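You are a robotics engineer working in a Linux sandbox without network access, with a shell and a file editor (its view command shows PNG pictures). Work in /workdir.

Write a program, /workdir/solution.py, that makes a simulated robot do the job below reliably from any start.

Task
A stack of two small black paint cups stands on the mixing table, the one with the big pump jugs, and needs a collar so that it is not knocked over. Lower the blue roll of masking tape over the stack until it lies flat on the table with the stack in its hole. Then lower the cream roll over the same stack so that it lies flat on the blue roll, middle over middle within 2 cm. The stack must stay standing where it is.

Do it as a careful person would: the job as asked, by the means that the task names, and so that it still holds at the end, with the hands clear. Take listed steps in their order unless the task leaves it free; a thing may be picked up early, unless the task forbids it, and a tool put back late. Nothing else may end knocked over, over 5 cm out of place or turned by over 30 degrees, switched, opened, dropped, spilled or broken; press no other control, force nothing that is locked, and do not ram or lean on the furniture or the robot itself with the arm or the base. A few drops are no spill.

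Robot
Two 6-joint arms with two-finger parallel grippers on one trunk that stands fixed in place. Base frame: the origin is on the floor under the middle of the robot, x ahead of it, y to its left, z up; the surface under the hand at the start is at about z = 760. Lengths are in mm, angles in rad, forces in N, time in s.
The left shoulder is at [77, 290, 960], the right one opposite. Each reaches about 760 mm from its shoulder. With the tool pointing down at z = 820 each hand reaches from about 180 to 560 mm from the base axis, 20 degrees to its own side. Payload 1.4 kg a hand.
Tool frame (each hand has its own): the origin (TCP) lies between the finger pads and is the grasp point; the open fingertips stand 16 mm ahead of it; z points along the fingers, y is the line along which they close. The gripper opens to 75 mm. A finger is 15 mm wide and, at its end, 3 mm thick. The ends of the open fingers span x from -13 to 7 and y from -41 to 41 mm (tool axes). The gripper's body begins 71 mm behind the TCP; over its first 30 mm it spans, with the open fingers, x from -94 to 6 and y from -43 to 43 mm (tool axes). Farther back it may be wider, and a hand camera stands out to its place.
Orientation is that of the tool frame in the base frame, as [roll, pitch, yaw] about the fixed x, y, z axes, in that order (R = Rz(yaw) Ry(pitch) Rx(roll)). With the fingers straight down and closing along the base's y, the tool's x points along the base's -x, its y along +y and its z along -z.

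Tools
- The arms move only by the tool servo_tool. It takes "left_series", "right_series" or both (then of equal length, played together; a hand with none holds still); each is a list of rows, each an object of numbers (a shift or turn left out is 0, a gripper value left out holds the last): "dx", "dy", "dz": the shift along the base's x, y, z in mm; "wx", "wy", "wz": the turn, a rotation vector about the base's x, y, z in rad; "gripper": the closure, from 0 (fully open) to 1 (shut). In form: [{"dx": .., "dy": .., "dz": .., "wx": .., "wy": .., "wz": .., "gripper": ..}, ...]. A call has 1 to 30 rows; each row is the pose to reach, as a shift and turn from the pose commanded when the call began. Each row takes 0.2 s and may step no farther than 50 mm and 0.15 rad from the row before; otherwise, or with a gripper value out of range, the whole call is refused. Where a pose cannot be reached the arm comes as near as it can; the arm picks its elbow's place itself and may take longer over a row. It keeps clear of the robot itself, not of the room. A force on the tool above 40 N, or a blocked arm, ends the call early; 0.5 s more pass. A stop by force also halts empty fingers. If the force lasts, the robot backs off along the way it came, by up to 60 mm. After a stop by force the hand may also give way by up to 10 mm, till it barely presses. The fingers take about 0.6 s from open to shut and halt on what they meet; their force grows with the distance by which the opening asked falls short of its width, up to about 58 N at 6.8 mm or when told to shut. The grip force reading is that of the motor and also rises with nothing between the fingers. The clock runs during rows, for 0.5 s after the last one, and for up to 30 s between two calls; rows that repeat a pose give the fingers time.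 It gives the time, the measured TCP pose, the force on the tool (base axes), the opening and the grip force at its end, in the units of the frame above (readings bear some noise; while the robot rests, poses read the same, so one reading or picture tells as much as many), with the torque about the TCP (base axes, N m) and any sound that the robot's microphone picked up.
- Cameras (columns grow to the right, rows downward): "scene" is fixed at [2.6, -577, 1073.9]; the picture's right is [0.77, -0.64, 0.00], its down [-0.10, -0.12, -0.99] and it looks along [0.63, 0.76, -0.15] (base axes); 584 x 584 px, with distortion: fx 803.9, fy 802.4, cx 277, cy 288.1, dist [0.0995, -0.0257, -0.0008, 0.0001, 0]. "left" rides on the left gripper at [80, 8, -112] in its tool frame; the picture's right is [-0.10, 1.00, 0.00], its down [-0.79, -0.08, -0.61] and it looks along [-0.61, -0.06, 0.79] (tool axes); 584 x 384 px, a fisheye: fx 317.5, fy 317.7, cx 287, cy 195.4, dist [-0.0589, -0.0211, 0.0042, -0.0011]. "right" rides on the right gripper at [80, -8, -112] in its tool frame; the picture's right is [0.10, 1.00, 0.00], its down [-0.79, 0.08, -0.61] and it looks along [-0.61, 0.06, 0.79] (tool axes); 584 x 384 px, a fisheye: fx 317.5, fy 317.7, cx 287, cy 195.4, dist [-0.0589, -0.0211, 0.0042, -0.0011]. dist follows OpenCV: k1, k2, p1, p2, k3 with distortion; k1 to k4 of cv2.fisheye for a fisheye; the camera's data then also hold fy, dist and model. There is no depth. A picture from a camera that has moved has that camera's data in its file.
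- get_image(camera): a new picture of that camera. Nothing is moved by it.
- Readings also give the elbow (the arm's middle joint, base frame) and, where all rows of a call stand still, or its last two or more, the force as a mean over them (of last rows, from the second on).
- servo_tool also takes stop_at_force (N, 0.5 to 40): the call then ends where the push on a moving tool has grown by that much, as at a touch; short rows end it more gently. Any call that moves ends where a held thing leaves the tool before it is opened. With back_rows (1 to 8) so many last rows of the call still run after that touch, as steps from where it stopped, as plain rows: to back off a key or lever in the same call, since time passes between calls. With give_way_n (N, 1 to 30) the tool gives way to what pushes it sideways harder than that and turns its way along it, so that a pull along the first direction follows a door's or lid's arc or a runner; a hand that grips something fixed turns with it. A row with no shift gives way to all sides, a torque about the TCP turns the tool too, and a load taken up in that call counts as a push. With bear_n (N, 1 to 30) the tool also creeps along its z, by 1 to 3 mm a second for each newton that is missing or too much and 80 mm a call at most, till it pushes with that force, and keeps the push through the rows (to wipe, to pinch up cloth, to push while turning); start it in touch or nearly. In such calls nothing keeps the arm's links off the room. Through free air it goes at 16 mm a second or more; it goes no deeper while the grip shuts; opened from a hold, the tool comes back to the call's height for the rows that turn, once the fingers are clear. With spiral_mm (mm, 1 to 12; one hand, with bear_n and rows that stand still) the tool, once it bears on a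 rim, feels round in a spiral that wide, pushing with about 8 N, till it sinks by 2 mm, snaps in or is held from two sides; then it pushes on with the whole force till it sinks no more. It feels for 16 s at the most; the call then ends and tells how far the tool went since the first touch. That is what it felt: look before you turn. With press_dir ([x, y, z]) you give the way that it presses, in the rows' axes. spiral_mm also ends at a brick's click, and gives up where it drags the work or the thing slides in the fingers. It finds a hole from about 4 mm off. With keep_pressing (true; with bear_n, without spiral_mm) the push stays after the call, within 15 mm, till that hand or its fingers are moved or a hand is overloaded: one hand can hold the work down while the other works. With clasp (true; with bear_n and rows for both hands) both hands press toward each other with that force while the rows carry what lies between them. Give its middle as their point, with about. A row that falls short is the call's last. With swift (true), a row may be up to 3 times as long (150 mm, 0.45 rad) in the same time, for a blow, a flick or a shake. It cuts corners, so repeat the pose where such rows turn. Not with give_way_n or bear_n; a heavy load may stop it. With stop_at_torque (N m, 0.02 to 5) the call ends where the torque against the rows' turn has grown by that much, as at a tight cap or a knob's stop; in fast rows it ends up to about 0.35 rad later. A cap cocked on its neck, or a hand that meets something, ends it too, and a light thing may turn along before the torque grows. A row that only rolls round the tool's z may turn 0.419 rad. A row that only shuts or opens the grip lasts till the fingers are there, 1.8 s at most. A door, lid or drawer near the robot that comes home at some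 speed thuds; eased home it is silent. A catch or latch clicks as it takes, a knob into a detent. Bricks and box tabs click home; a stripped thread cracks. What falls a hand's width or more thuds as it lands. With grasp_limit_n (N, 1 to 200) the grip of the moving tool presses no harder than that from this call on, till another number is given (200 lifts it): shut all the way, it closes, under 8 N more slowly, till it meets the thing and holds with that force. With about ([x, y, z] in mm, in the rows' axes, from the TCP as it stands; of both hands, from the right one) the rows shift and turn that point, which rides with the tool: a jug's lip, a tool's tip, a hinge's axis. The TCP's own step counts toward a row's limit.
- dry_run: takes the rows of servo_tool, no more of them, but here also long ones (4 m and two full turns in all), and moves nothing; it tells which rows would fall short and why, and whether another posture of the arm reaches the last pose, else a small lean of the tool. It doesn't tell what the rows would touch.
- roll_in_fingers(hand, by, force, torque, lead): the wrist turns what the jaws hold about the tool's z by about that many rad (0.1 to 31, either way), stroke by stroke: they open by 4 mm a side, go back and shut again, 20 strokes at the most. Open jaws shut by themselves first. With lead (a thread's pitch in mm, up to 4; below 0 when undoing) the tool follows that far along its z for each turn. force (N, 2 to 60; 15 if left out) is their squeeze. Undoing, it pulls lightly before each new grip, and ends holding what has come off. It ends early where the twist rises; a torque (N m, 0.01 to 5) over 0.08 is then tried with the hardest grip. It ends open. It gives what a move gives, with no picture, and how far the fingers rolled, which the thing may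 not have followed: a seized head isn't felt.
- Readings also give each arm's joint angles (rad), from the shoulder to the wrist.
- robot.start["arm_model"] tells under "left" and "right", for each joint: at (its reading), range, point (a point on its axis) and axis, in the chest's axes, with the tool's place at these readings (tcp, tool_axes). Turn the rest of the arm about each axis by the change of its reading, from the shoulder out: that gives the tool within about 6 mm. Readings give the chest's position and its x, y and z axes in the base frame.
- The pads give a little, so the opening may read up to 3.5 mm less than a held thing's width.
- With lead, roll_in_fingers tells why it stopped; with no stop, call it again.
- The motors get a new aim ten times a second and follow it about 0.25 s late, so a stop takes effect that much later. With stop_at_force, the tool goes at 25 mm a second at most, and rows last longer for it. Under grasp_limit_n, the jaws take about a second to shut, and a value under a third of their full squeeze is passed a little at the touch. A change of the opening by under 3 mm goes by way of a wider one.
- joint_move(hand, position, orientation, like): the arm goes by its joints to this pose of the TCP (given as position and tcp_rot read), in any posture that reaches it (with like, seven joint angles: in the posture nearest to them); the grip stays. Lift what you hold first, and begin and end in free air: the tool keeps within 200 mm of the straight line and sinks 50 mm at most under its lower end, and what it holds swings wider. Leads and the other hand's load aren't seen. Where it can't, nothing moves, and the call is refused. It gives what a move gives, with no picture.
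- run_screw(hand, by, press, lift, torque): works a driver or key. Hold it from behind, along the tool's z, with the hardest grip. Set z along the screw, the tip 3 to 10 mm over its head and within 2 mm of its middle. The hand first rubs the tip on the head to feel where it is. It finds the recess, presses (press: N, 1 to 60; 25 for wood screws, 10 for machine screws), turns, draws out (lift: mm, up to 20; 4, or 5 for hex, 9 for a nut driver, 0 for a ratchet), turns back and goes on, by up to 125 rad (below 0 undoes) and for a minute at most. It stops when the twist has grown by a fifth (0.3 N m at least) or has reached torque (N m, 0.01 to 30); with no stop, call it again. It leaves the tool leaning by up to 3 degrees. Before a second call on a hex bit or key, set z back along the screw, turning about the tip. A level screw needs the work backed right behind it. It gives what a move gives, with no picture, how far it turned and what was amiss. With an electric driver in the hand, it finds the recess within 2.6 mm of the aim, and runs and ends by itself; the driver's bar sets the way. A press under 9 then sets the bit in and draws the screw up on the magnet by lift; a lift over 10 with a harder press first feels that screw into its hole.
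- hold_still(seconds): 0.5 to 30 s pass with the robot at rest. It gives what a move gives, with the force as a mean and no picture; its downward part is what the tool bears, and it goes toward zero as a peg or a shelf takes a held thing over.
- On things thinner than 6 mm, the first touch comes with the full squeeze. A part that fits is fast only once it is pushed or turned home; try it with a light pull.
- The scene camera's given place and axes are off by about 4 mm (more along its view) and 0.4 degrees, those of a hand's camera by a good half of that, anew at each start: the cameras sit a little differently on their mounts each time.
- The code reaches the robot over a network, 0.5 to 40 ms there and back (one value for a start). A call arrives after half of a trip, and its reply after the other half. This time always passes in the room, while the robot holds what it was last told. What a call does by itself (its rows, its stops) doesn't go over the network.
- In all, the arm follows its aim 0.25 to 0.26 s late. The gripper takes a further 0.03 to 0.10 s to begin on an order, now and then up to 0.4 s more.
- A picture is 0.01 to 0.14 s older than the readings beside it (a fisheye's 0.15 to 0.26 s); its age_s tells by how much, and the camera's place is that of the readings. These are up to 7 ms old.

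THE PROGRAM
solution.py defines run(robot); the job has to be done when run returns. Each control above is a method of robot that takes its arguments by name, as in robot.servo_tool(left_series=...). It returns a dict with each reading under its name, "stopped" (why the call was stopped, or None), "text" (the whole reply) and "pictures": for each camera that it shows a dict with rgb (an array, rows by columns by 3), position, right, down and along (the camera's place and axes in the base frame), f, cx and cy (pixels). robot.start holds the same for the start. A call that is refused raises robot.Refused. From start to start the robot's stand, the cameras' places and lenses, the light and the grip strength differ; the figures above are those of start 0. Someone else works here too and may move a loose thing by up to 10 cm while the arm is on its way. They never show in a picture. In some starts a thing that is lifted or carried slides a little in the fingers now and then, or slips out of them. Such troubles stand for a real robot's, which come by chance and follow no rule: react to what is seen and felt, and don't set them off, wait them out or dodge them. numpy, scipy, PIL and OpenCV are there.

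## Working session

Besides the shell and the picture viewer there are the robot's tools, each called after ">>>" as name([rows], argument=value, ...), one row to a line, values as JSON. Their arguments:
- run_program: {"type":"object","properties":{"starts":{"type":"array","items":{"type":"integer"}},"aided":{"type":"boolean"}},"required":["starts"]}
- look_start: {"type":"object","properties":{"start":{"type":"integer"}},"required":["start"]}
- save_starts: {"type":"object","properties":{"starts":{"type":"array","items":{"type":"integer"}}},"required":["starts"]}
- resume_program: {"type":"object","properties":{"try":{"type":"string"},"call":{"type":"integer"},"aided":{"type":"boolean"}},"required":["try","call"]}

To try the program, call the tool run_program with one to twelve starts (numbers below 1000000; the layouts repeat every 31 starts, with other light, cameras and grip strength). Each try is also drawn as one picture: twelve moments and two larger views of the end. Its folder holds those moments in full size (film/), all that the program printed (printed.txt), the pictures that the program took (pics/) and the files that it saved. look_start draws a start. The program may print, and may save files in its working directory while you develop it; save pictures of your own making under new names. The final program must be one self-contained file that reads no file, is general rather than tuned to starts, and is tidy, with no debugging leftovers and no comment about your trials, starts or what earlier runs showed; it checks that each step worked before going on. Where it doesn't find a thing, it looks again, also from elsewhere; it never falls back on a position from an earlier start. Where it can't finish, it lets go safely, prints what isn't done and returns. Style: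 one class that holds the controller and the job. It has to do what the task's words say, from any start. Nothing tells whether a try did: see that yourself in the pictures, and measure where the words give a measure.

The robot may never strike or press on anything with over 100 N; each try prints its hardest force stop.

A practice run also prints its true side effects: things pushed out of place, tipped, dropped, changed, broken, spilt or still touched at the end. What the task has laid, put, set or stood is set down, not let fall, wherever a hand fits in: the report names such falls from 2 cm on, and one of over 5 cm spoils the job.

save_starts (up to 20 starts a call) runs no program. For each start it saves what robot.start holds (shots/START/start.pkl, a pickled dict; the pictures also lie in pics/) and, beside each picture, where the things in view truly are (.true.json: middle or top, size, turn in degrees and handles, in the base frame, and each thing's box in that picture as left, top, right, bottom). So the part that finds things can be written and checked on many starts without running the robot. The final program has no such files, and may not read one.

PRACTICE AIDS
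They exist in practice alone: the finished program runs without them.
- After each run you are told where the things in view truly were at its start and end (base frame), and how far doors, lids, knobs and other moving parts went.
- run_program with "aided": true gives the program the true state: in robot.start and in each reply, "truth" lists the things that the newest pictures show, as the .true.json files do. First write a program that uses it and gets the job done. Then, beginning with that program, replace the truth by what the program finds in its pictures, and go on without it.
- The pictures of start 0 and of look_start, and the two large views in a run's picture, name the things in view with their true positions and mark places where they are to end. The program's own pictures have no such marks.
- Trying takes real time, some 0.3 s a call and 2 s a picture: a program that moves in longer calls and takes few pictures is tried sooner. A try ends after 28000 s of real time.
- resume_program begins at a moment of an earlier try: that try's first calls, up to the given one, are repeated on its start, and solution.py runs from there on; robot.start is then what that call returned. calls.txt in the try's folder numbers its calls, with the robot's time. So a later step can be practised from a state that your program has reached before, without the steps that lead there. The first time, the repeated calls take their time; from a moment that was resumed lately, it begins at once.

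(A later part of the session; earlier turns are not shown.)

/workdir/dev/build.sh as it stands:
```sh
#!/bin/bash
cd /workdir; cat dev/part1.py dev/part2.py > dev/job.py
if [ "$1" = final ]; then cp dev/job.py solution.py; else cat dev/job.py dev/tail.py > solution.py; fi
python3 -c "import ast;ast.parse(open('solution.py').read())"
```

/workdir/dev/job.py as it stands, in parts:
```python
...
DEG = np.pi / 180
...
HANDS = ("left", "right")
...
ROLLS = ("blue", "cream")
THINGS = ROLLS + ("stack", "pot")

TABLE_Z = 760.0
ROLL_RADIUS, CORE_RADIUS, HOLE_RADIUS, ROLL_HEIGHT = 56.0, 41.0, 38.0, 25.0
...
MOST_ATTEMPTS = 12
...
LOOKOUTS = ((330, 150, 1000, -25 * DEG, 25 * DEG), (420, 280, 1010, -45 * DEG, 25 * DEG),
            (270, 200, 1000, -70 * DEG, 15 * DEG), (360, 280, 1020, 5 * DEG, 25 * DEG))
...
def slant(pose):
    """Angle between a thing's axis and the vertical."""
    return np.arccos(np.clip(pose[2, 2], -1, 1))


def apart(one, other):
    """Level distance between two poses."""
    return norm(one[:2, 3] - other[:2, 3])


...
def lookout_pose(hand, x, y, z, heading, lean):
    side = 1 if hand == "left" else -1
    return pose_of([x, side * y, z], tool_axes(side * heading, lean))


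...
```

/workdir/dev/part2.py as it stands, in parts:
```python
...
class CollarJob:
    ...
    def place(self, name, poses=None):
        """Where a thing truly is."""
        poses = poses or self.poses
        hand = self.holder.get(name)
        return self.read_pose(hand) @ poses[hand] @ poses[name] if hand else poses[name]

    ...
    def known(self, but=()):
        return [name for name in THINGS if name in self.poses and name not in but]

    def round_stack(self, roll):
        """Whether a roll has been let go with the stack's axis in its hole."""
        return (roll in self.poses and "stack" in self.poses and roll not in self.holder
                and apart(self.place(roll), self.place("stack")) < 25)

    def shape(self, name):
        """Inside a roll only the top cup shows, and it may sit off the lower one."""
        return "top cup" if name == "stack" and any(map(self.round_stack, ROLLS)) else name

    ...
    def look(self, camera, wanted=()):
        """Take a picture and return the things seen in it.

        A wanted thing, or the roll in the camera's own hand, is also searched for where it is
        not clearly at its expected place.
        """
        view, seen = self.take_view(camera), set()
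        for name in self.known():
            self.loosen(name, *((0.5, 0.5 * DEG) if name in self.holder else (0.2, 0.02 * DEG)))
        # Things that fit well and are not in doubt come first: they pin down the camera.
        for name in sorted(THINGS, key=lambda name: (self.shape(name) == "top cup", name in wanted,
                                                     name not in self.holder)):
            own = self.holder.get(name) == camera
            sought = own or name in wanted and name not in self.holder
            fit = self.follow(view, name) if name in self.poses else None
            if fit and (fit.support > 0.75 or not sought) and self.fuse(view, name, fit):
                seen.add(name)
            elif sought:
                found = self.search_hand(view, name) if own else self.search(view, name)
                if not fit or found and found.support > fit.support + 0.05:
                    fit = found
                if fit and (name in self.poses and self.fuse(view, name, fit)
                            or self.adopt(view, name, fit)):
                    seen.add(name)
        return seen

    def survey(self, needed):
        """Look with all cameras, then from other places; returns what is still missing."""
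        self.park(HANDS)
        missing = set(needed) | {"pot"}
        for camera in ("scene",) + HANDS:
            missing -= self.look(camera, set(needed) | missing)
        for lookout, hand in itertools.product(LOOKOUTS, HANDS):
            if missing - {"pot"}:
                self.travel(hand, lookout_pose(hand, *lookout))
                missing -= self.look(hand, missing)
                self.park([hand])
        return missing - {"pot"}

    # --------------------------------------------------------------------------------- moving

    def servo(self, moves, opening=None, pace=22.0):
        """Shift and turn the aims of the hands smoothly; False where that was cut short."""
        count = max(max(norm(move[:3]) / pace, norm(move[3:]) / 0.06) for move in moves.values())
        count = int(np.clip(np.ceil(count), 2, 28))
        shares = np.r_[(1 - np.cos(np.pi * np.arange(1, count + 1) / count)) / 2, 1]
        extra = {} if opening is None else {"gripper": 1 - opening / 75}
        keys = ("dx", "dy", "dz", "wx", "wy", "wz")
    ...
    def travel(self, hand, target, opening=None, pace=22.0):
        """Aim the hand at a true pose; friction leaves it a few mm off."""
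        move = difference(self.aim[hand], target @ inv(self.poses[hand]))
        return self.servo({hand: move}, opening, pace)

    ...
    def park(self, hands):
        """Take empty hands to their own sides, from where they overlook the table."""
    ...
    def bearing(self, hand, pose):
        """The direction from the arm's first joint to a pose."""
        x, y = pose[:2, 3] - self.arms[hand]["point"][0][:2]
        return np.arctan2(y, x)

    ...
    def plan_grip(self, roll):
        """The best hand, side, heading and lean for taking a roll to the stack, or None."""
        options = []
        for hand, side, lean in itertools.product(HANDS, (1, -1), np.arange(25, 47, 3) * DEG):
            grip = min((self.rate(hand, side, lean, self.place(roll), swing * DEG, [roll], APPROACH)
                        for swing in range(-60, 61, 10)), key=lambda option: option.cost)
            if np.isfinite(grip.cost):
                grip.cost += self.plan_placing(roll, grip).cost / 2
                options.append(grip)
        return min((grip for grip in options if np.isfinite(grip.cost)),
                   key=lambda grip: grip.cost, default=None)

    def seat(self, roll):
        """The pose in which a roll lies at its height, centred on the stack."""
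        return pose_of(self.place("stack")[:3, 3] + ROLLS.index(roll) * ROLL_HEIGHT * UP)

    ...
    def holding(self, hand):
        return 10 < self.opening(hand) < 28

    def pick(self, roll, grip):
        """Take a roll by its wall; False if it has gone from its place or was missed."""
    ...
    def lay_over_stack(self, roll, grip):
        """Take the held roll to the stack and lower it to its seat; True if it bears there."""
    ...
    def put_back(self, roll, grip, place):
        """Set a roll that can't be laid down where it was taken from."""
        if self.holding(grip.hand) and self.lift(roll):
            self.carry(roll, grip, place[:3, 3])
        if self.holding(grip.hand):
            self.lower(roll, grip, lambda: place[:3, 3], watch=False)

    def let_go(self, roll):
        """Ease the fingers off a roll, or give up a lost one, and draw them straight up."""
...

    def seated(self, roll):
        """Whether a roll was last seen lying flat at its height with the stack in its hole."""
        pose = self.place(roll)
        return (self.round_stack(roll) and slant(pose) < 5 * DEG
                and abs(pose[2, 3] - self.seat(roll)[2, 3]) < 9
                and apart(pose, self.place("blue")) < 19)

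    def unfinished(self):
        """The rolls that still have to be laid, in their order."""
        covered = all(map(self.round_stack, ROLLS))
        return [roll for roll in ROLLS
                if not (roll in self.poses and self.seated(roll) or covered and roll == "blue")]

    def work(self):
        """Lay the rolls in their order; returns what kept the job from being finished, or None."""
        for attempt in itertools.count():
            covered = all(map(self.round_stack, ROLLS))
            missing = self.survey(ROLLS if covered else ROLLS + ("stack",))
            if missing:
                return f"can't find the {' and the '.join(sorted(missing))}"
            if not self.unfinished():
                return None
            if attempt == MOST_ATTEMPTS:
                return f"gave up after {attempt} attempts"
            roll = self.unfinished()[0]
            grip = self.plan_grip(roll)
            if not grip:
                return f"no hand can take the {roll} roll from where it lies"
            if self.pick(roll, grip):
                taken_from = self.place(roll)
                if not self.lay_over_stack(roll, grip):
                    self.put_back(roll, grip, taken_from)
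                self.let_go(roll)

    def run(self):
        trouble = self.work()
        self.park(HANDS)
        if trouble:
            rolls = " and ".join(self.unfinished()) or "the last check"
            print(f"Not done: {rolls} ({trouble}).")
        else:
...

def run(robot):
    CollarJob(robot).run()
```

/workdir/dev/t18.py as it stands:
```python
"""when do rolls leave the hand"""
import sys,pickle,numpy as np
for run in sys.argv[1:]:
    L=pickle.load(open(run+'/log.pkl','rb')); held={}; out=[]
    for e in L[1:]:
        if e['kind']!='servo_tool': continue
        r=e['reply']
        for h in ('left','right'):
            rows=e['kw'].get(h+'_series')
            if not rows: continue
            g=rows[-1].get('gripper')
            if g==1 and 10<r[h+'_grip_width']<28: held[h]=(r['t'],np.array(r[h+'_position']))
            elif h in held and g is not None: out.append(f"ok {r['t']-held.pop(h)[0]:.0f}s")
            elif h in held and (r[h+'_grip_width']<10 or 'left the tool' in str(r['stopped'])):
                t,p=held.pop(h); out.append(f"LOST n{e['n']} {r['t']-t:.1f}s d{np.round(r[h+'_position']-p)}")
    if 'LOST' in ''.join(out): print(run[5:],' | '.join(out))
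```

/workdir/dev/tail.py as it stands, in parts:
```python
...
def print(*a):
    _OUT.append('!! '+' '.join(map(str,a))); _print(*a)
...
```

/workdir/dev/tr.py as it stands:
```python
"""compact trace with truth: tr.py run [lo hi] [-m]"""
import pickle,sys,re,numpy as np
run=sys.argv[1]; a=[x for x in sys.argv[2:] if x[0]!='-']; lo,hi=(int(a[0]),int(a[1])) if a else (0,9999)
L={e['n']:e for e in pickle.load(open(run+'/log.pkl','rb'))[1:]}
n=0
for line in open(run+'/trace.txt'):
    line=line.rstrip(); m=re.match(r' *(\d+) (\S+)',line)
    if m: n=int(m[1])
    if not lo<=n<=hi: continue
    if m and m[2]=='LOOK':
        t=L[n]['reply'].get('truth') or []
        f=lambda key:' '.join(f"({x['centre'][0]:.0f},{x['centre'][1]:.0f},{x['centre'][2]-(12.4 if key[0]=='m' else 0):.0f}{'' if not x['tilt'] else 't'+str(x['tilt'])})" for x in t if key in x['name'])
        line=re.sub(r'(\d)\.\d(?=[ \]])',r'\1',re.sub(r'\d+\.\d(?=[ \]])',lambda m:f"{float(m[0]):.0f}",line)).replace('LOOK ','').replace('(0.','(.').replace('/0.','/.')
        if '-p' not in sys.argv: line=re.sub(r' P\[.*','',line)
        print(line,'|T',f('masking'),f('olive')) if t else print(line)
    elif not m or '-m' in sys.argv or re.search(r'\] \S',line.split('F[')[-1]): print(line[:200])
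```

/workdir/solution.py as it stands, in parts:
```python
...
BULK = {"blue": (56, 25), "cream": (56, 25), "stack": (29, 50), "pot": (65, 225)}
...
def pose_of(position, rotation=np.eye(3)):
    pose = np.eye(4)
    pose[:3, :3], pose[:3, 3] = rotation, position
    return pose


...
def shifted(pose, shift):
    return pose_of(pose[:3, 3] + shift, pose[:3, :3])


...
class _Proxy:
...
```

```bash
cd /workdir && python3 - <<'EOF'
s=open('dev/part2.py').read()
def rep(a,b):
    global s
    assert s.count(a)==1,(s.count(a),a)
    s=s.replace(a,b)
rep("""        # Things that fit well and are not in doubt come first: they pin down the camera.
        for name in sorted(THINGS, key=lambda name: (self.shape(name) == "top cup", name in wanted,
                                                     name not in self.holder)):
""","""        # Clear outlines of things that are not in doubt come first: they pin down the camera.
        for name in sorted(THINGS, key=lambda name: (self.shape(name) in ("top cup", "pot"),
                                                     name in wanted, name not in self.holder)):
""")
a=s.index("    def survey(self, needed):"); b=s.index("    # --------------------------------------------------------------------------------- moving")
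s=s[:a]+'''    def look_round(self, needed):
        """Look from one place after another till the things are seen; returns the missing ones."""
        missing = set(needed)
        for lookout, hand in itertools.product(LOOKOUTS, HANDS):
            if missing:
                self.travel(hand, lookout_pose(hand, *lookout))
                missing -= self.look(hand, missing)
                self.park([hand])
        return missing

    def survey(self, needed):
        """Park the hands and look with all cameras, then from elsewhere; returns the missing."""
        self.park(HANDS)
        missing = {*needed, "pot"}
        for camera in ("scene",) + HANDS:
            missing -= self.look(camera, {*needed, *missing})
        return self.look_round(missing - {"pot"})

'''+s[b:]
rep("np.arange(25, 47, 3) * DEG","np.arange(25, 53, 3) * DEG")
a=s.index("    def seated(self, roll):"); b=s.index("def run(robot):")
s=s[:a]+'''    def seated(self, roll):
        """Whether a roll was last seen lying flat at its height with the stack in its hole."""
        if not self.round_stack(roll) or not self.round_stack("blue"):
            return False
        pose = self.place(roll)
        return (slant(pose) < 5 * DEG and abs(pose[2, 3] - self.seat(roll)[2, 3]) < 9
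                and apart(pose, self.place("blue")) < 19)

    def rolls_to_lay(self):
        """The rolls that are not in place yet, in their order; a covered one is left alone."""
        rolls = ("cream",) if all(map(self.round_stack, ROLLS)) else ROLLS
        return [roll for roll in rolls if not self.seated(roll)]

    def attempt(self, roll):
        """Try once to lay a roll round the stack; returns what to report if it isn't there then."""
        grip = self.plan_grip(roll)
        if not grip:
            self.look_round([roll])
            return f"no hand can take the {roll} roll from where it lies"
        if not self.pick(roll, grip):
            return f"the {roll} roll could not be gripped"
        taken_from = self.place(roll)
        if not self.lay_over_stack(roll, grip):
            self.put_back(roll, grip, taken_from)
        self.let_go(roll)
        return f"the {roll} roll would not go into place"

    def work(self):
        """Lay the rolls in their order; returns what kept the job from being finished, or None."""
        trouble = None
        for attempts in itertools.count():
            missing = self.survey({"stack", "cream", *self.rolls_to_lay()})
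            if missing:
                return "can't find " + " or ".join(NAMES[name] for name in sorted(missing))
            if not self.rolls_to_lay():
                return None
            if attempts == MOST_ATTEMPTS:
                return trouble
            trouble = self.attempt(self.rolls_to_lay()[0])

    def run(self):
        trouble = self.work()
        self.park(HANDS)
        if trouble:
            undone = " and ".join(f"laying {NAMES[roll]}" for roll in self.rolls_to_lay())
            print(f"Not done: {undone or 'the final check'} ({trouble}).")
        else:
            print("Done: both rolls lie flat round the stack.")


'''+s[b:]
s=s.replace('take the {roll} roll from','take {NAMES[roll]} from').replace('f"the {roll} roll ','f"{NAMES[roll]} ')
open('dev/part2.py','w').write(s)
s=open('dev/part1.py').read()
rep('THINGS = ROLLS + ("stack", "pot")\n','THINGS = ROLLS + ("stack", "pot")\nNAMES = {"blue": "the blue roll", "cream": "the cream roll", "stack": "the stack of cups"}\n')
open('dev/part1.py','w').write(s)
EOF
dev/build.sh; awk 'length>100{print FILENAME": "FNR": "length}' dev/job.py
```

```text
(no output)
```

```bash
cd /workdir && python3 - <<'EOF'
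s=open('dev/part2.py').read()
def rep(a,b):
    global s
    assert s.count(a)==1,(s.count(a),a)
    s=s.replace(a,b)
rep('''    def rolls_to_lay(self):
        """The rolls that are not in place yet, in their order; a covered one is left alone."""
        rolls = ("cream",) if all(map(self.round_stack, ROLLS)) else ROLLS
        return [roll for roll in rolls if not self.seated(roll)]
''','''    def uncovered_rolls(self):
        return ("cream",) if all(map(self.round_stack, ROLLS)) else ROLLS

    def rolls_to_lay(self):
        return [roll for roll in self.uncovered_rolls() if not self.seated(roll)]
''')
rep('{"stack", "cream", *self.rolls_to_lay()}','{"stack", *self.uncovered_rolls()}')
open('dev/part2.py','w').write(s)
EOF
cat > dev/exp_move.py <<'EOF'


# ===== experiment: the robot first shifts the rolls itself, then works from stale beliefs =====
class _Exp(_Dbg):
    def relocate(s,rng):
        s.survey(ROLLS+('stack',)); s.old={r:s.place(r) for r in ROLLS}; b=s.place('blue')[:2,3]; c=s.place('cream')[:2,3]
        cx,cy=c[0],c[1]-60
        for roll in ROLLS:
            for _ in range(500):
                a=rng.uniform(0,7); p=s.place(roll)[:3,3]+rng.uniform(40,100)*np.array([np.cos(a),np.sin(a),0])
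                on=abs(p[0]-cx)<70 and abs(p[1]-cy)<95
                off=abs(p[0]-cx)>162 or abs(p[1]-cy)>187
                if not(on or off) or p[0]>668: continue
                if any(norm(p[:2]-s.place(n)[:2,3])<56+BULK[n][0]+(15 if n!='stack' else 70) for n in s.known([roll])): continue
                break
            else: continue
            p[2]=776 if on else 760
            for _ in range(3):
                g=s.plan_grip(roll)
                if not g or not s.pick(roll,g): s.survey(ROLLS); continue
                g.heading+=s.bearing(g.hand,pose_of(p))-s.bearing(g.hand,s.place(roll))
                s.put_back(roll,g,pose_of(p)); ok=s.holding(g.hand); s.let_go(roll); s.survey(ROLLS)
                if ok: break
            _OUT.append(f'!! RELOCATED {roll} want {np.round(p)} is {np.round(s.place(roll)[:3,3])}')
        s.stale=set(ROLLS); s.rng=rng; s.fool=set(['blue'])
    stale=fool=()
    def attempt(s,roll):
        if roll in s.stale: s.stale.remove(roll); s.poses[roll]=s.old[roll]; _OUT.append('!! STALE '+roll)
        return super().attempt(roll)
    def line_up(s,roll,g):
        if roll in s.fool:
            s.fool.remove(roll); a=s.rng.uniform(1.2,4.5); d=s.rng.uniform(15,100)*np.array([np.cos(a),np.sin(a),0])
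            s.poses['stack']=shifted(s.poses['stack'],d); _OUT.append(f'!! STACK BELIEF {np.round(d)}')
        return super().line_up(roll,g)
def run(robot):
    try:
        J=_Exp(_Proxy(robot)); J.relocate(np.random.default_rng(int(robot.start['pictures']['scene']['rgb'].sum()))); J.run()
    except Exception: print(_tb.format_exc())
    finally:
        _pk.dump(_LOG,open('log.pkl','wb')); open('trace.txt','w').write('\n'.join(_OUT)+'\n')
EOF
dev/build.sh; cat dev/exp_move.py >> solution.py
```

```text
(no output)
```

>>> run_program(starts=[31,32,33,34,35,37], aided=true)

```text
start 31: the program ran to its end; ended at 334 s after 221 calls; force stops 0; side effects: none; picture: runs/019_start31/film.png
truly, at the start (base frame, mm): masking tape middle [590.0, -10.0, 788.0], turned -90.0 degrees; mixing table top [665.0, -531.0, 760.0], turned -90.0 degrees; masking tape middle [620.0, 110.0, 788.0], turned -90.0 degrees; cup lid middle [440.0, -100.0, 809.0], turned -90.0 degrees; small cup of olive paint middle [440.0, -100.0, 796.0], turned -90.0 degrees; cup lid middle [440.0, -100.0, 784.0], turned -90.0 degrees; small cup of olive paint middle [440.0, -100.0, 771.0], turned -90.0 degrees; wide brush middle [583.0, -164.0, 873.0], turned -2.0 degrees; round brush middle [633.0, -137.0, 872.0], turned -122.0 degrees; flat brush middle [631.0, -194.0, 872.0], turned 119.0 degrees; brush pot middle [615.0, -165.0, 815.0], turned -90.0 degrees; small canvas middle [620.0, 50.0, 768.0], turned 0.0 degrees; stir stick middle [535.0, -390.0, 761.0], turned -88.0 degrees; mixing cup of coral paint middle [600.0, -360.0, 775.0], turned 67.0 degrees
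truly, at the end (base frame, mm): masking tape middle [438.0, -94.0, 772.0], turned -113.0 degrees; mixing table top [665.0, -531.0, 760.0], turned -90.0 degrees; masking tape middle [439.0, -103.0, 797.0], turned -111.0 degrees; cup lid middle [443.0, -101.0, 809.0], turned -90.0 degrees; small cup of olive paint middle [443.0, -101.0, 796.0], turned -90.0 degrees; stir stick middle [535.0, -390.0, 761.0], turned -88.0 degrees; wide brush middle [583.0, -164.0, 873.0], turned -2.0 degrees; mixing cup of coral paint middle [600.0, -360.0, 775.0], turned 67.0 degrees; flat brush middle [631.0, -194.0, 872.0], turned 119.0 degrees; brush pot middle [615.0, -165.0, 815.0], turned -90.0 degrees; round brush middle [633.0, -137.0, 872.0], turned -122.0 degrees; mixing cup of white paint middle [595.0, -520.0, 775.0], turned 179.0 degrees; mixing cup of blue paint middle [660.0, -280.0, 775.0], turned -12.0 degrees; mixing cup of yellow paint middle [655.0, -440.0, 775.0], turned -26.0 degrees
Done: both rolls lie flat round the stack.

start 32: the program ran to its end; ended at 412 s after 243 calls; force stops 0; side effects: masking tape was dropped, not set down; masking tape was let fall 7 cm into its place; picture: runs/019_start32/film.png
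truly, at the start (base frame, mm): masking tape middle [540.0, -60.0, 788.0], turned -90.0 degrees; mixing table top [615.0, -581.0, 760.0], turned -90.0 degrees; masking tape middle [570.0, 60.0, 788.0], turned -90.0 degrees; cup lid middle [390.0, -150.0, 809.0], turned -90.0 degrees; small cup of olive paint middle [390.0, -150.0, 796.0], turned -90.0 degrees; cup lid middle [390.0, -150.0, 784.0], turned -90.0 degrees; small cup of olive paint middle [390.0, -150.0, 771.0], turned -90.0 degrees; wide brush middle [533.0, -214.0, 873.0], turned -2.0 degrees; round brush middle [583.0, -187.0, 872.0], turned -122.0 degrees; flat brush middle [581.0, -244.0, 872.0], turned 119.0 degrees; brush pot middle [565.0, -215.0, 815.0], turned -90.0 degrees; small canvas middle [570.0, 0.0, 768.0], turned 0.0 degrees; stir stick middle [485.0, -440.0, 761.0], turned -88.0 degrees; mixing cup of coral paint middle [550.0, -410.0, 775.0], turned 67.0 degrees; mixing cup of blue paint middle [610.0, -330.0, 775.0], turned -12.0 degrees; spare cup of pink paint middle [705.0, -265.0, 775.0], turned -111.0 degrees
truly, at the end (base frame, mm): masking tape middle [347.0, -191.0, 772.0], turned -86.0 degrees; mixing table top [615.0, -581.0, 760.0], turned -90.0 degrees; masking tape middle [388.0, -141.0, 790.0], turned -112.0 degrees; cup lid middle [333.0, -214.0, 808.0], turned -70.0 degrees; small cup of olive paint middle [335.0, -208.0, 797.0], turned -70.0 degrees; cup lid middle [352.0, -183.0, 784.0], turned -97.0 degrees; small cup of olive paint middle [352.0, -183.0, 771.0], turned -97.0 degrees; wide brush middle [533.0, -214.0, 873.0], turned -2.0 degrees; stir stick middle [485.0, -440.0, 761.0], turned -88.0 degrees; flat brush middle [581.0, -244.0, 872.0],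 turned 119.0 degrees; mixing cup of coral paint middle [550.0, -410.0, 775.0], turned 67.0 degrees; round brush middle [583.0, -187.0, 872.0], turned -122.0 degrees; brush pot middle [565.0, -215.0, 815.0], turned -90.0 degrees; mixing cup of blue paint middle [610.0, -330.0, 775.0], turned -12.0 degrees; mixing cup of white paint middle [545.0, -570.0, 775.0], turned 179.0 degrees; mixing cup of yellow paint middle [605.0, -490.0, 775.0], turned -26.0 degrees
Not done: laying the cream roll (can't find the stack of cups).

start 33: the program ran to its end; ended at 354 s after 231 calls; force stops 0; side effects: none; picture: runs/019_start33/film.png
truly, at the start (base frame, mm): masking tape middle [540.0, -10.0, 788.0], turned -90.0 degrees; mixing table top [615.0, -531.0, 760.0], turned -90.0 degrees; masking tape middle [570.0, 110.0, 788.0], turned -90.0 degrees; cup lid middle [390.0, -100.0, 809.0], turned -90.0 degrees; small cup of olive paint middle [390.0, -100.0, 796.0], turned -90.0 degrees; cup lid middle [390.0, -100.0, 784.0], turned -90.0 degrees; small cup of olive paint middle [390.0, -100.0, 771.0], turned -90.0 degrees; wide brush middle [533.0, -164.0, 873.0], turned -2.0 degrees; round brush middle [583.0, -137.0, 872.0], turned -122.0 degrees; flat brush middle [581.0, -194.0, 872.0], turned 119.0 degrees; brush pot middle [565.0, -165.0, 815.0], turned -90.0 degrees; small canvas middle [570.0, 50.0, 768.0], turned 0.0 degrees; stir stick middle [485.0, -390.0, 761.0], turned -88.0 degrees; mixing cup of blue paint middle [610.0, -280.0, 775.0], turned -12.0 degrees; mixing cup of coral paint middle [550.0, -360.0, 775.0], turned 67.0 degrees; portion cup middle [710.0, 120.0, 775.0], turned 139.0 degrees
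truly, at the end (base frame, mm): masking tape middle [387.0, -93.0, 772.0], turned -74.0 degrees; mixing table top [615.0, -531.0, 760.0], turned -90.0 degrees; masking tape middle [393.0, -104.0, 797.0], turned -123.0 degrees; cup lid middle [396.0, -100.0, 809.0], turned -89.0 degrees; stir stick middle [485.0, -390.0, 761.0], turned -88.0 degrees; wide brush middle [533.0, -164.0, 873.0], turned -2.0 degrees; small cup of olive paint middle [396.0, -100.0, 796.0], turned -89.0 degrees; small cup of olive paint middle [390.0, -100.0, 771.0], turned -90.0 degrees; flat brush middle [581.0, -194.0, 872.0], turned 119.0 degrees; mixing cup of coral paint middle [550.0, -360.0, 775.0], turned 67.0 degrees; round brush middle [583.0, -137.0, 872.0], turned -122.0 degrees; brush pot middle [565.0, -165.0, 815.0], turned -90.0 degrees; mixing cup of white paint middle [545.0, -520.0, 775.0], turned 179.0 degrees; mixing cup of blue paint middle [610.0, -280.0, 775.0], turned -12.0 degrees; mixing cup of yellow paint middle [605.0, -440.0, 775.0], turned -26.0 degrees; water cup middle [550.0, -625.0, 803.0], turned -90.0 degrees
Done: both rolls lie flat round the stack.

start 34: the program ran to its end; ended at 260 s after 172 calls; force stops 0; side effects: none; picture: runs/019_start34/film.png
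truly, at the start (base frame, mm): masking tape middle [590.0, -10.0, 788.0], turned -90.0 degrees; mixing table top [665.0, -531.0, 760.0], turned -90.0 degrees; masking tape middle [620.0, 110.0, 788.0], turned -90.0 degrees; cup lid middle [440.0, -100.0, 809.0], turned -90.0 degrees; small cup of olive paint middle [440.0, -100.0, 796.0], turned -90.0 degrees; cup lid middle [440.0, -100.0, 784.0], turned -90.0 degrees; small cup of olive paint middle [440.0, -100.0, 771.0], turned -90.0 degrees; wide brush middle [583.0, -164.0, 873.0], turned -2.0 degrees; flat brush middle [631.0, -194.0, 872.0], turned 119.0 degrees; round brush middle [633.0, -137.0, 872.0], turned -122.0 degrees; brush pot middle [615.0, -165.0, 815.0], turned -90.0 degrees; stir stick middle [535.0, -390.0, 761.0], turned -88.0 degrees; mixing cup of coral paint middle [600.0, -360.0, 775.0], turned 67.0 degrees; mixing cup of blue paint middle [660.0, -280.0, 775.0], turned -12.0 degrees; small canvas middle [620.0, 50.0, 768.0], turned 0.0 degrees; mixing cup of yellow paint middle [655.0, -440.0, 775.0], turned -26.0 degrees
truly, at the end (base frame, mm): masking tape middle [436.0, -108.0, 772.0], turned -70.0 degrees; mixing table top [665.0, -531.0, 760.0], turned -90.0 degrees; masking tape middle [442.0, -104.0, 797.0], turned -105.0 degrees; cup lid middle [443.0, -97.0, 809.0], turned -90.0 degrees; small cup of olive paint middle [443.0, -97.0, 796.0], turned -90.0 degrees; stir stick middle [535.0, -390.0, 761.0], turned -88.0 degrees; wide brush middle [583.0, -164.0, 873.0], turned -2.0 degrees; mixing cup of coral paint middle [600.0, -360.0, 775.0], turned 67.0 degrees; flat brush middle [631.0, -194.0, 872.0], turned 119.0 degrees; brush pot middle [615.0, -165.0, 815.0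], turned -90.0 degrees; round brush middle [633.0, -137.0, 872.0], turned -122.0 degrees; mixing cup of white paint middle [595.0, -520.0, 775.0], turned 179.0 degrees; mixing cup of blue paint middle [660.0, -280.0, 775.0], turned -12.0 degrees; mixing cup of yellow paint middle [655.0, -440.0, 775.0], turned -26.0 degrees
Done: both rolls lie flat round the stack.

start 35: the program ran to its end; ended at 430 s after 265 calls; force stops 0; side effects: none; picture: runs/019_start35/film.png
truly, at the start (base frame, mm): masking tape middle [540.0, -60.0, 788.0], turned -90.0 degrees; mixing table top [615.0, -581.0, 760.0], turned -90.0 degrees; masking tape middle [570.0, 60.0, 788.0], turned -90.0 degrees; cup lid middle [390.0, -150.0, 809.0], turned -90.0 degrees; small cup of olive paint middle [390.0, -150.0, 796.0], turned -90.0 degrees; cup lid middle [390.0, -150.0, 784.0], turned -90.0 degrees; small cup of olive paint middle [390.0, -150.0, 771.0], turned -90.0 degrees; wide brush middle [533.0, -214.0, 873.0], turned -2.0 degrees; round brush middle [583.0, -187.0, 872.0], turned -122.0 degrees; flat brush middle [581.0, -244.0, 872.0], turned 119.0 degrees; brush pot middle [565.0, -215.0, 815.0], turned -90.0 degrees; small canvas middle [570.0, 0.0, 768.0], turned 0.0 degrees; stir stick middle [485.0, -440.0, 761.0], turned -88.0 degrees; mixing cup of blue paint middle [610.0, -330.0, 775.0], turned -12.0 degrees; mixing cup of coral paint middle [550.0, -410.0, 775.0], turned 67.0 degrees
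truly, at the end (base frame, mm): masking tape middle [384.0, -154.0, 772.0], turned -87.0 degrees; mixing table top [615.0, -581.0, 760.0], turned -90.0 degrees; masking tape middle [391.0, -154.0, 797.0], turned -104.0 degrees; cup lid middle [394.0, -148.0, 809.0], turned -90.0 degrees; small cup of olive paint middle [394.0, -148.0, 796.0], turned -90.0 degrees; wide brush middle [533.0, -214.0, 873.0], turned -2.0 degrees; stir stick middle [485.0, -440.0, 761.0], turned -88.0 degrees; flat brush middle [581.0, -244.0, 872.0], turned 119.0 degrees; round brush middle [582.0, -187.0, 872.0], turned -122.0 degrees; mixing cup of coral paint middle [550.0, -410.0, 775.0], turned 67.0 degrees; brush pot middle [565.0, -215.0, 815.0], turned -90.0 degrees; mixing cup of blue paint middle [610.0, -330.0, 775.0], turned -12.0 degrees; mixing cup of white paint middle [545.0, -570.0, 775.0], turned 179.0 degrees; mixing cup of yellow paint middle [605.0, -490.0, 775.0], turned -26.0 degrees; cup lid middle [674.0, 428.0, 822.0], turned 4.0 degrees; cup of black paint middle [674.0, 428.0, 806.0], turned 4.0 degrees
Done: both rolls lie flat round the stack.

start 37: the program ran to its end; ended at 304 s after 193 calls; force stops 0; side effects: none; picture: runs/019_start37/film.png
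truly, at the start (base frame, mm): masking tape middle [590.0, -10.0, 788.0], turned -90.0 degrees; mixing table top [665.0, -531.0, 760.0], turned -90.0 degrees; masking tape middle [620.0, 110.0, 788.0], turned -90.0 degrees; cup lid middle [440.0, -100.0, 809.0], turned -90.0 degrees; small cup of olive paint middle [440.0, -100.0, 796.0], turned -90.0 degrees; cup lid middle [440.0, -100.0, 784.0], turned -90.0 degrees; small cup of olive paint middle [440.0, -100.0, 771.0], turned -90.0 degrees; wide brush middle [583.0, -164.0, 873.0], turned -2.0 degrees; round brush middle [633.0, -137.0, 872.0], turned -122.0 degrees; flat brush middle [631.0, -194.0, 872.0], turned 119.0 degrees; brush pot middle [615.0, -165.0, 815.0], turned -90.0 degrees; small canvas middle [620.0, 50.0, 768.0], turned 0.0 degrees; stir stick middle [535.0, -390.0, 761.0], turned -88.0 degrees; mixing cup of coral paint middle [600.0, -360.0, 775.0], turned 67.0 degrees; mixing cup of blue paint middle [660.0, -280.0, 775.0], turned -12.0 degrees
truly, at the end (base frame, mm): masking tape middle [436.0, -106.0, 772.0], turned -92.0 degrees; mixing table top [665.0, -531.0, 760.0], turned -90.0 degrees; masking tape middle [439.0, -108.0, 797.0], turned -128.0 degrees; cup lid middle [440.0, -100.0, 809.0], turned -90.0 degrees; small cup of olive paint middle [440.0, -100.0, 796.0], turned -90.0 degrees; stir stick middle [535.0, -390.0, 761.0], turned -88.0 degrees; wide brush middle [583.0, -164.0, 873.0], turned -2.0 degrees; mixing cup of coral paint middle [600.0, -360.0, 775.0], turned 67.0 degrees; flat brush middle [631.0, -194.0, 872.0], turned 119.0 degrees; brush pot middle [615.0, -165.0, 815.0], turned -90.0 degrees; round brush middle [633.0, -137.0, 872.0], turned -122.0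 degrees; mixing cup of white paint middle [595.0, -520.0, 775.0], turned 179.0 degrees; mixing cup of blue paint middle [660.0, -280.0, 775.0], turned -12.0 degrees; mixing cup of yellow paint middle [655.0, -440.0, 775.0], turned -26.0 degrees
Done: both rolls lie flat round the stack.
```

```bash
cd /workdir && python3 dev/ev.py runs/019_start* | cut -c1-900; python3 dev/t18.py runs/019_start*
```

```text
019_start31 [b:l-1,h-50,l37] 18:| left hand out of reach, approached as far as the arm can: row 3 (row 19:| left hand out of reach, approached as far as the arm can: row 2 (row 21:| left hand out of reach, approached as far as the arm can: row 2 (row 22:| left hand out of reach, approached as far as the arm can: row 2 (row 24:| left hand out of reach, approached as far as the arm can: row 2 (row !! RELOCATED blue want [644. -18. 776.] is [621. -21. 775.] [c:l-1,h-39,l34] !! RELOCATED cream want [552. 137. 776.] is [554. 136. 775.] !! STALE blue [b:l-1,h-50,l37] [b:r1,h26,l40] 85:row 7 (right hand): LEFT [b:r1,h46,l34] !! STACK BELIEF [-39. -75.   0.] !! STALE cream [c:l-1,h-29,l34] [c:l-1,h-18,l31] 168:row 2 (left hand): LEFT [c:l-1,h-18,l31] !! Done: both rolls lie flat round the stack.
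     entry: b off 2.2 err 0.3 | c off 2.2 err 1.2  max cup tilt 0  slides 
019_start32 [b:r1,h36,l31] 32:| right hand out of reach, approached as far as the arm can: row 5 (ro !! RELOCATED blue want [610. -69. 776.] is [612. -68. 775.] [c:l-1,h-25,l34] 65:| left hand out of reach, approached as far as the arm can: row 4 (row 67:| left hand out of reach, approached as far as the arm can: row 2 (row !! RELOCATED cream want [623.  85. 776.] is [624.  86. 775.] !! STALE blue [b:r1,h26,l31] [b:r1,h33,l37] !! STACK BELIEF [-5. 15.  0.] !! STALE cream [c:l-1,h-35,l31] [c:l-1,h-31,l37] !! Not done: laying the cream roll (can't find the stack of 
     entry: b off 13.3 err 12.4 | b off 13.3 err 11.5 | b off 10.0 err 9.0  max cup tilt 74  slides 
019_start33 [b:l-1,h-53,l31] !! RELOCATED blue want [588. -27. 776.] is [587. -28. 775.] [c:l-1,h-31,l31] !! RELOCATED cream want [608. 134. 776.] is [607. 132. 776.] !! STALE blue [b:l-1,h-53,l31] [b:r1,h27,l34] !! STACK BELIEF [ 7. 61.  0.] LINEUP failed [b:r1,h27,l34] !! STALE cream [c:l-1,h-21,l31] [c:l-1,h-17,l31] !! Done: both rolls lie flat round the stack.
     entry: b off 0.0 err 1.3 | c off 3.0 err 1.4  max cup tilt 0  slides 147:[-2.  0.  1.]
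019_start34 [b:l-1,h-50,l37] 18:| left hand out of reach, approached as far as the arm can: row 4 (row 19:| left hand out of reach, approached as far as the arm can: row 2 (row 21:| left hand out of reach, approached as far as the arm can: row 2 (row 22:| left hand out of reach, approached as far as the arm can: row 2 (row 24:| left hand out of reach, approached as far as the arm can: row 2 (row !! RELOCATED blue want [664.  -5. 776.] is [615.   1. 775.] [c:l-1,h-58,l31] !! RELOCATED cream want [591. 145. 776.] is [585. 144. 774.] !! STALE blue [b:l-1,h-50,l34] !! STACK BELIEF [-37.  63.   0.] !! STALE cream [c:l-1,h-28,l34] [c:l-1,h-17,l31] !! Done: both rolls lie flat round the stack.
     entry: b off 4.2 err 2.0 | c off 4.5 err 1.2  max cup tilt 0  slides 
019_start35 [b:l-1,h-56,l34] 20:| left hand out of reach, approached as far as the arm can: row 4 (row 21:| left hand out of reach, approached as far as the arm can: row 3 (row 23:| left hand out of reach, approached as far as the arm can: row 3 (row 24:| left hand out of reach, approached as far as the arm can: row 3 (row 26:| left hand out of reach, approached as far as the arm can: row 2 (row !! RELOCATED blue want [594. -67. 776.] is [564. -56. 774.] [c:l-1,h-55,l31] 45:row 2 (left hand): LEFT [c:l-1,h-56,l31] !! RELOCATED cream want [629.  77. 776.] is [635.  74. 780.] !! STALE blue [b:l-1,h-46,l34] !! STACK BELIEF [-53.  -7.   0.] LINEUP failed [b:r1,h25,l31] 150:row 2 (right hand): LEFT [b:l-1,h-43,l37] !! STALE cream [c:l-1,h-25,l31] [c:l-1,h-31,l31] !! Done: both rolls lie flat round the stack.
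     entry: b off 2.0 err 0.2 | c off 2.8 err 1.2  max cup tilt 0  slides 
019_start37 [b:l-1,h-51,l37] 18:| left hand out of reach, approached as far as the arm can: row 3 (row 19:| left hand out of reach, approached as far as the arm can: row 2 (row 21:| left hand out of reach, approached as far as the arm can: row 2 (row 22:| left hand out of reach, approached as far as the arm can: row 2 (row 24:| left hand out of reach, approached as far as the arm can: row 2 (row !! RELOCATED blue want [659. -21. 776.] is [603. -14. 775.] [c:l-1,h-59,l31] 43:row 1 (left hand): LEFT [c:l-1,h-50,l31] !! RELOCATED cream want [551. 110. 776.] is [553. 106. 774.] !! STALE blue [b:l-1,h-51,l37] !! STACK BELIEF [11. 62.  0.] !! STALE cream [c:l-1,h-29,l34] [c:l-1,h-21,l31] !! Done: both rolls lie flat round the stack.
     entry: b off 2.2 err 1.1 | c off 3.6 err 1.6  max cup tilt 0  slides 107:[-2.  0.  2.] 109:[ 2. -0. 10.]
019_start31 ok 7s | ok 19s | LOST n85 2.4s d[-5. -2. 30.] | ok 39s | LOST n167 2.0s d[-6.  3. 36.] | ok 26s
019_start35 ok 7s | LOST n44 1.9s d[-5.  3. 34.] | ok 17s | ok 40s | LOST n149 3.3s d[ 1. -0. 63.] | ok 33s | ok 28s
019_start37 ok 7s | LOST n42 2.0s d[-5.  2. 39.] | ok 19s | ok 36s | ok 30s
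```

View /workdir/runs/019_start32/film.png

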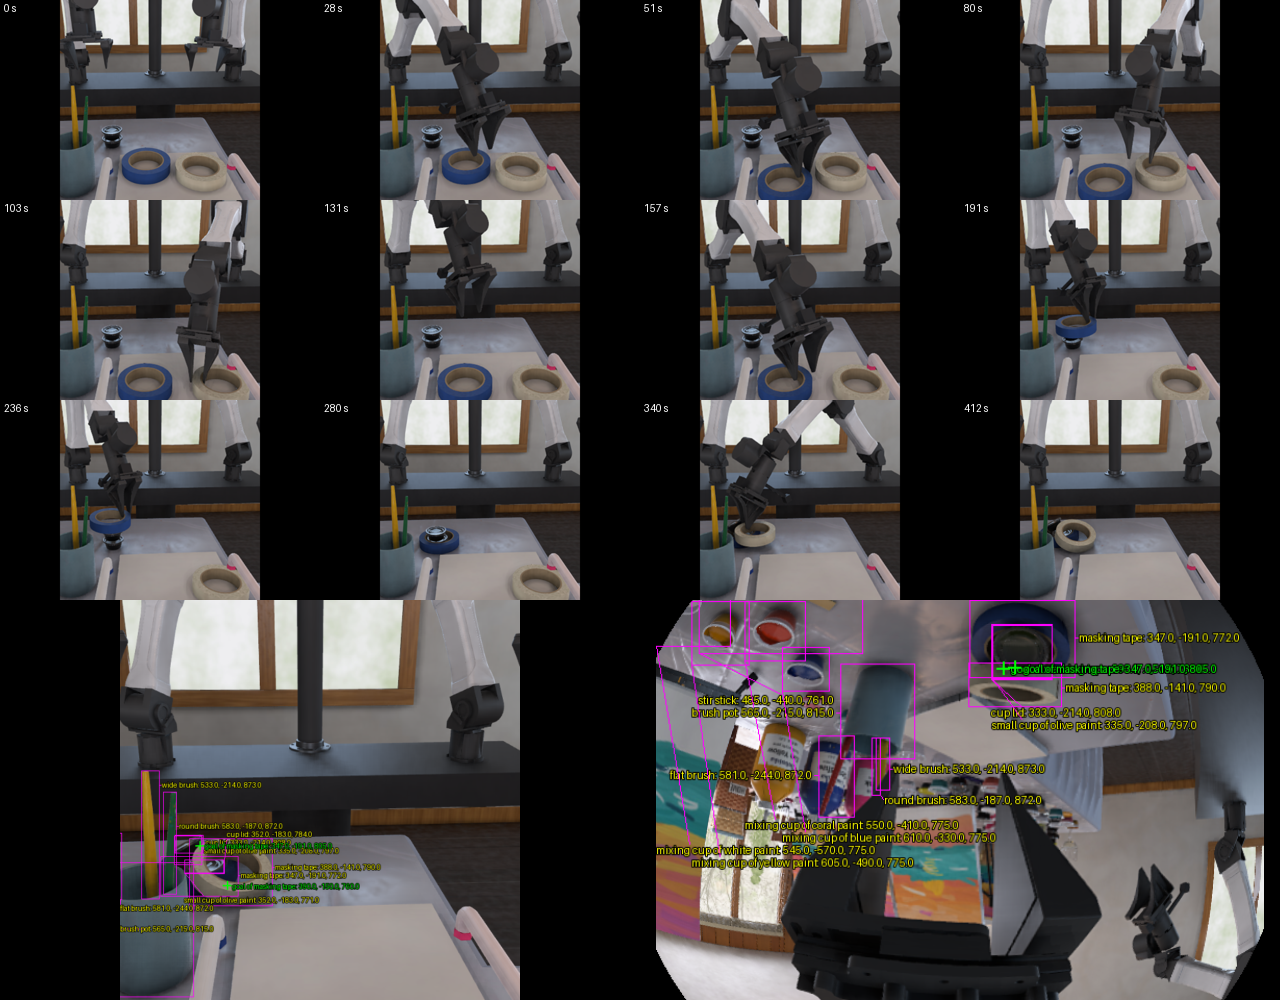

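```bash
cd /workdir && python3 dev/tr.py runs/019_start32 96 222 | sed 's/ c\[6[0-9 ]*\][0-9.]*d\(([^)]*)\)\?//; s/ (62[0-9],8[0-9],776)//' | cut -c1-190 | awk 'NR<24 || NR>30' 
```

```text
 97 right B*[403 -210 826]3.1d(.65/.82) S[385 -138 759](.84/.70) |T (409,-220,825t3) (390,-150,796) (390,-150,771)
 99 right B*[372 -145 822]3.4d(.67/.84) s[385 -138 759](.80/.17) |T (378,-154,821t3) (390,-150,796) (390,-150,771)
100 left B*[372 -147 823]4.0d(.65/1.00) C[623 86 775]0.3d(.92/1.00) S[384 -140 760](.88/.66) |T (378,-154,821t3) (390,-150,796) (390,-150,771)
101 scene B*[375 -157 820]3.6d(.83/1.00) C[623 86 775]0.3d(.84/.84) s[385 -140 760](.74/.69) |T (378,-154,821t3) (390,-150,796) (390,-150,771)
LINEUP head 37 cost 8.3
103 right B*[383 -143 821]1.4d(.60/.81) s[385 -140 760](.19/.36) |T (385,-141,822t1) (390,-150,796) (390,-150,771)
105 right B*[387 -138 816]0.3d(.62/.82) s[385 -140 760](.30/.34) |T (389,-136,817) (390,-150,796) (390,-150,771)
107 right B*[386 -139 809]0.6d(.64/.85) s[385 -140 760](.47/.20) |T (388,-137,810t1) (391,-150,797t1) (391,-150,771)
112 right B*[386 -140 828]1.3d(.65/.81) s[385 -140 760](.17/.52) |T (387,-136,829t1) (392,-150,796) (395,-148,771)
114 right B*[390 -223 825]2.9d(.65/.82) S[384 -141 760](.68/.74) |T (398,-229,825t2) (392,-150,796) (395,-148,771)
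116 right B*[375 -144 825]2.4d(.63/.81) s[384 -141 760](.72/.28) |T (383,-151,823t2) (392,-150,796) (395,-148,771)
117 left B*[377 -145 824]2.0d(.72/1.00) C[622 85 775]0.3d(.88/1.00) S[385 -141 761](.87/.66) |T (383,-150,823t2) (392,-150,796) (395,-148,771)
118 scene B*[380 -154 822]2.4d(.80/1.00) C[622 86 775]0.3d(.84/.84) s[386 -142 761](.67/.68) |T (383,-150,823t2) (392,-150,796) (395,-148,771)
LINEUP head 26 cost 3.6
120 right B*[380 -147 820]2.0d(.64/.81) C[622 86 775]0.3d(.90/.38) s[386 -142 761](.19/.29) |T (384,-144,821t2) (392,-150,796) (395,-148,771)
122 right B*[386 -141 822]0.4d(.61/.81) C[622 86 775]0.4d(.66/.39) s[386 -142 761](.11/.39) |T (388,-138,824t1) (392,-150,796) (395,-148,771)
124 right B*[386 -140 815]0.3d(.63/.85) C[622 86 775]0.4d(.65/.37) s[386 -142 761](.15/.29) |T (389,-136,817) (392,-150,796) (395,-148,771)
126 right B*[386 -140 809]0.7d(.67/.83) C[622 86 775]0.4d(.78/.42) s[386 -142 761](.47/.21) |T (389,-137,810t1) (392,-150,796) (395,-148,771)
131 right B*[387 -140 830]1.1d(.62/.82) C[622 86 775]0.4d(.66/.36) s[386 -142 761](.35/.55) |T (390,-136,831t1) (395,-148,796) (400,-146,771)
133 right B*[388 -226 823]3.1d(.66/.81) C[622 86 775]0.4d(.81/.39) S[386 -143 760](.62/.72) |T (399,-232,825t3) (395,-148,796) (400,-146,771)
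135 right B*[376 -148 823]2.6d(.64/.81) C[622 86 775]0.4d(.89/.40) s[386 -143 760](.58/.21) |T (386,-153,824t3) (395,-148,796) (400,-146,771)
136 left B*[380 -149 824]2.8d(.74/1.00) C[622 85 775]0.4d(.90/1.00) s[386 -143 761](.83/.70) |T (386,-153,824t3) (395,-148,796) (400,-146,771)
137 scene B*[382 -156 823]3.0d(.84/1.00) C[622 86 775]0.4d(.84/.84) s[387 -144 760](.69/.72) |T (386,-153,824t3) (395,-148,796) (400,-146,771)
151 right B*[390 -144 780]2.7d(.65/.70) C[622 86 775]0.4d(.71/.33) s[387 -143 761](.34/.42) |T (395,-140,782t3) (398,-147,802t14) (403,-147,776t14)
153 right B*[378 -137 764]0.5d(.79/.60) C[622 86 775]0.4d(.75/.32) S[388 -143 761](.70/.80) |T (383,-133,765t1) (393,-136,771) (397,-139,796)
155 right B*[378 -136 760]0.7d(.77/.62) C[622 85 775]0.3d(.70/.32) S[387 -143 761](.72/.79) |T (383,-132,761t1) (391,-135,771) (396,-138,796)
162 right B[381 -135 760]0.2d(.85/.48) C[622 86 775]0.4d(.94/.44) S[390 -143 761](.65/1.00) |T (385,-131,760) (396,-138,796) (391,-135,771)
165 scene B[382 -135 759]0.3d(.93/.77) C[621 86 775]0.3d(.85/.84) S[392 -143 760](.72/1.00) |T (385,-131,760) (396,-138,796) (391,-135,771)
166 left B[382 -135 759]0.2d(.92/.81) C[621 85 775]0.3d(.90/1.00) S[392 -143 760](1.00/1.00) |T (385,-131,760) (396,-138,796) (391,-135,771)
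167 right B[382 -135 759]0.1d(.80/.73) C[621 85 774]0.4d(.88/1.00) S[392 -143 760](.74/1.00) |T (385,-131,760) (396,-138,796) (391,-135,771)
!! STALE cream
PLAN cream left side -1 head -35 lean 31 cost 2.9
169 left B[382 -134 759]0.1d(.90/.80) C[619 89 780]0.5d(.91/1.00) S[392 -143 760](.86/1.00) |T (385,-131,760) (396,-138,796) (391,-135,771)
171 scene B[382 -134 759]0.1d(.92/.78) C[623 85 776]0.2d(.86/.84) S[392 -142 759](.68/1.00) |T (385,-131,760) (396,-138,796) (391,-135,771)
172 left B[382 -135 759]0.1d(.76/.83) C[621 86 775]0.2d(.89/1.00) S[392 -143 759](.90/1.00) |T (385,-131,760) (396,-138,796) (391,-135,771)
173 right B[382 -135 759]0.0d(.80/.77) C[621 86 775]0.4d(.87/1.00) S[393 -143 759](.65/1.00) |T (385,-131,760) (396,-138,796) (391,-135,771)
PLAN cream left side -1 head -31 lean 37 cost 6.4
175 left b[382 -135 759]0.0d(.16/.37) C[620 86 775]0.4d(.86/1.00) S[393 -143 759](1.00/.56) |T (385,-131,760) (396,-138,796) (391,-135,771)
177 left b[382 -135 759]0.0d C[620 86 775]0.4d(.90/.93) s[393 -143 759] |T (385,-131,760) 
179 left b[382 -135 759]0.0d C[620 86 775]0.3d(.85/.94) s[393 -143 759] |T (385,-131,760) 
181 left b[382 -135 759]0.0d C[620 86 775]0.3d(.80/.90) s[393 -143 759] |T (385,-131,760) 
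185 left b[382 -135 759]0.0d C*[623 84 838]2.1d(.91/.85) s[393 -143 759] |T (385,-131,760) (624,86,839t2) 
187 left B[382 -135 759]0.1d(.87/.54) C*[436 -66 810]4.7d(.91/.85) S[393 -143 759](.88/.64) |T (385,-131,760) (441,-67,808t5) (396,-138,796) (391,-135,771)
189 left b[382 -135 759]0.1d(.70/.53) C*[392 -136 828]1.6d(.80/.84) s[393 -143 759](.37/.28) |T (372,-153,760) (395,-138,826t2) (348,-183,806t71) (379,-147,771)
190 right b[382 -135 759]0.1d(.68/.78) c*[392 -136 828]1.6d(.51/1.00) s[393 -143 759](.27/.46) |T (372,-153,760) (395,-138,826t2) (348,-183,806t71) (379,-147,771)
191 scene b[383 -135 759]0.1d(.07/.73) C*[395 -141 826]1.4d(.63/1.00) s[393 -142 759](.50/.28) |T (372,-153,760) (395,-138,826t2) (348,-183,806t71) (379,-147,771)
LINEUP head -53 cost 7.6
193 left b[383 -135 759]0.1d(.03/.45) C*[395 -145 825]0.5d(.81/.85) s[393 -142 759](.39/.35) |T (371,-156,760) (395,-142,825t1) (347,-186,806t74) (378,-149,771)
195 left b[383 -135 759]0.1d(.03/.43) C*[397 -147 817]1.3d(.85/.85) s[393 -142 759](.33/.36) |T (361,-170,760) (396,-143,817t1) (343,-194,805t50) (368,-163,771)
197 left b[383 -135 759]0.1d(.03/.41) C*[387 -137 805]1.6d(.86/.77) s[393 -142 759](.75/.24) |T (353,-176,760) (387,-134,805t2) (340,-193,798t35) (361,-170,771)
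199 left b[383 -135 759]0.1d(.02/.41) C*[387 -139 805]1.5d(.86/.78) s[393 -142 759](.75/.24) |T (353,-177,760) (387,-135,805t2) (340,-194,798t35) (360,-170,772)
201 left b[383 -135 759]0.1d(.03/.40) C*[388 -141 803]0.9d(.88/.78) s[393 -142 759](.81/.24) |T (352,-179,760) (388,-137,802t1) (340,-196,798t34) (359,-172,771)
203 left b[383 -135 759]0.1d(.12/.32) C*[388 -143 796]0.7d(.92/.77) s[393 -142 759](.80/.22) |T (351,-182,760) (388,-139,796t1) (339,-200,798t32) (357,-175,771)
205 left b[383 -135 759]0.1d(.02/.27) C*[388 -142 787]0.2d(.94/.78) s[393 -142 759](.55/.66) |T (351,-184,760) (387,-139,787) (339,-201,797t31) (357,-177,772t1)
207 left b[383 -134 759]0.1d(.12/.36) C*[389 -146 785]0.3d(.94/.78) S[393 -142 759](.66/.57) |T (350,-186,760) (389,-140,785t1) (339,-203,797t29) (356,-178,771)
214 left b[383 -134 759]0.1d c[390 -146 785]0.5d(.36/.83) s[393 -142 759](.13/.76) |T (347,-191,760) (387,-144,843t14) (335,-208,797t29) (352,-183,771)
217 scene b[383 -134 759]0.1d(.00/.36) C[387 -148 780]20.0d(.88/.85) s[393 -142 759](.26/.82) |T (347,-191,760) (388,-141,778t20) (335,-208,797t29) (352,-183,771)
218 left b[383 -134 759]0.0d(.46/.85) C[385 -148 779]20.1d(.83/.74) s[393 -142 759](.51/.66) |T (347,-191,760) (388,-141,778t20) (335,-208,797t29) (352,-183,771)
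219 right b[383 -134 759]0.1d(.00/.36) C[383 -148 778]20.3d(.79/.83) s[393 -142 759](.39/.35) |T (347,-191,760) (388,-141,778t20) (335,-208,797t29) (352,-183,771)
221 left B[383 -135 759]0.2d(.63/.56) c[383 -149 778]20.4d(.20/.66) s[394 -143 759](.58/.51) |T (347,-191,760) (388,-141,778t20) (335,-208,797t29) (352,-183,771)
```

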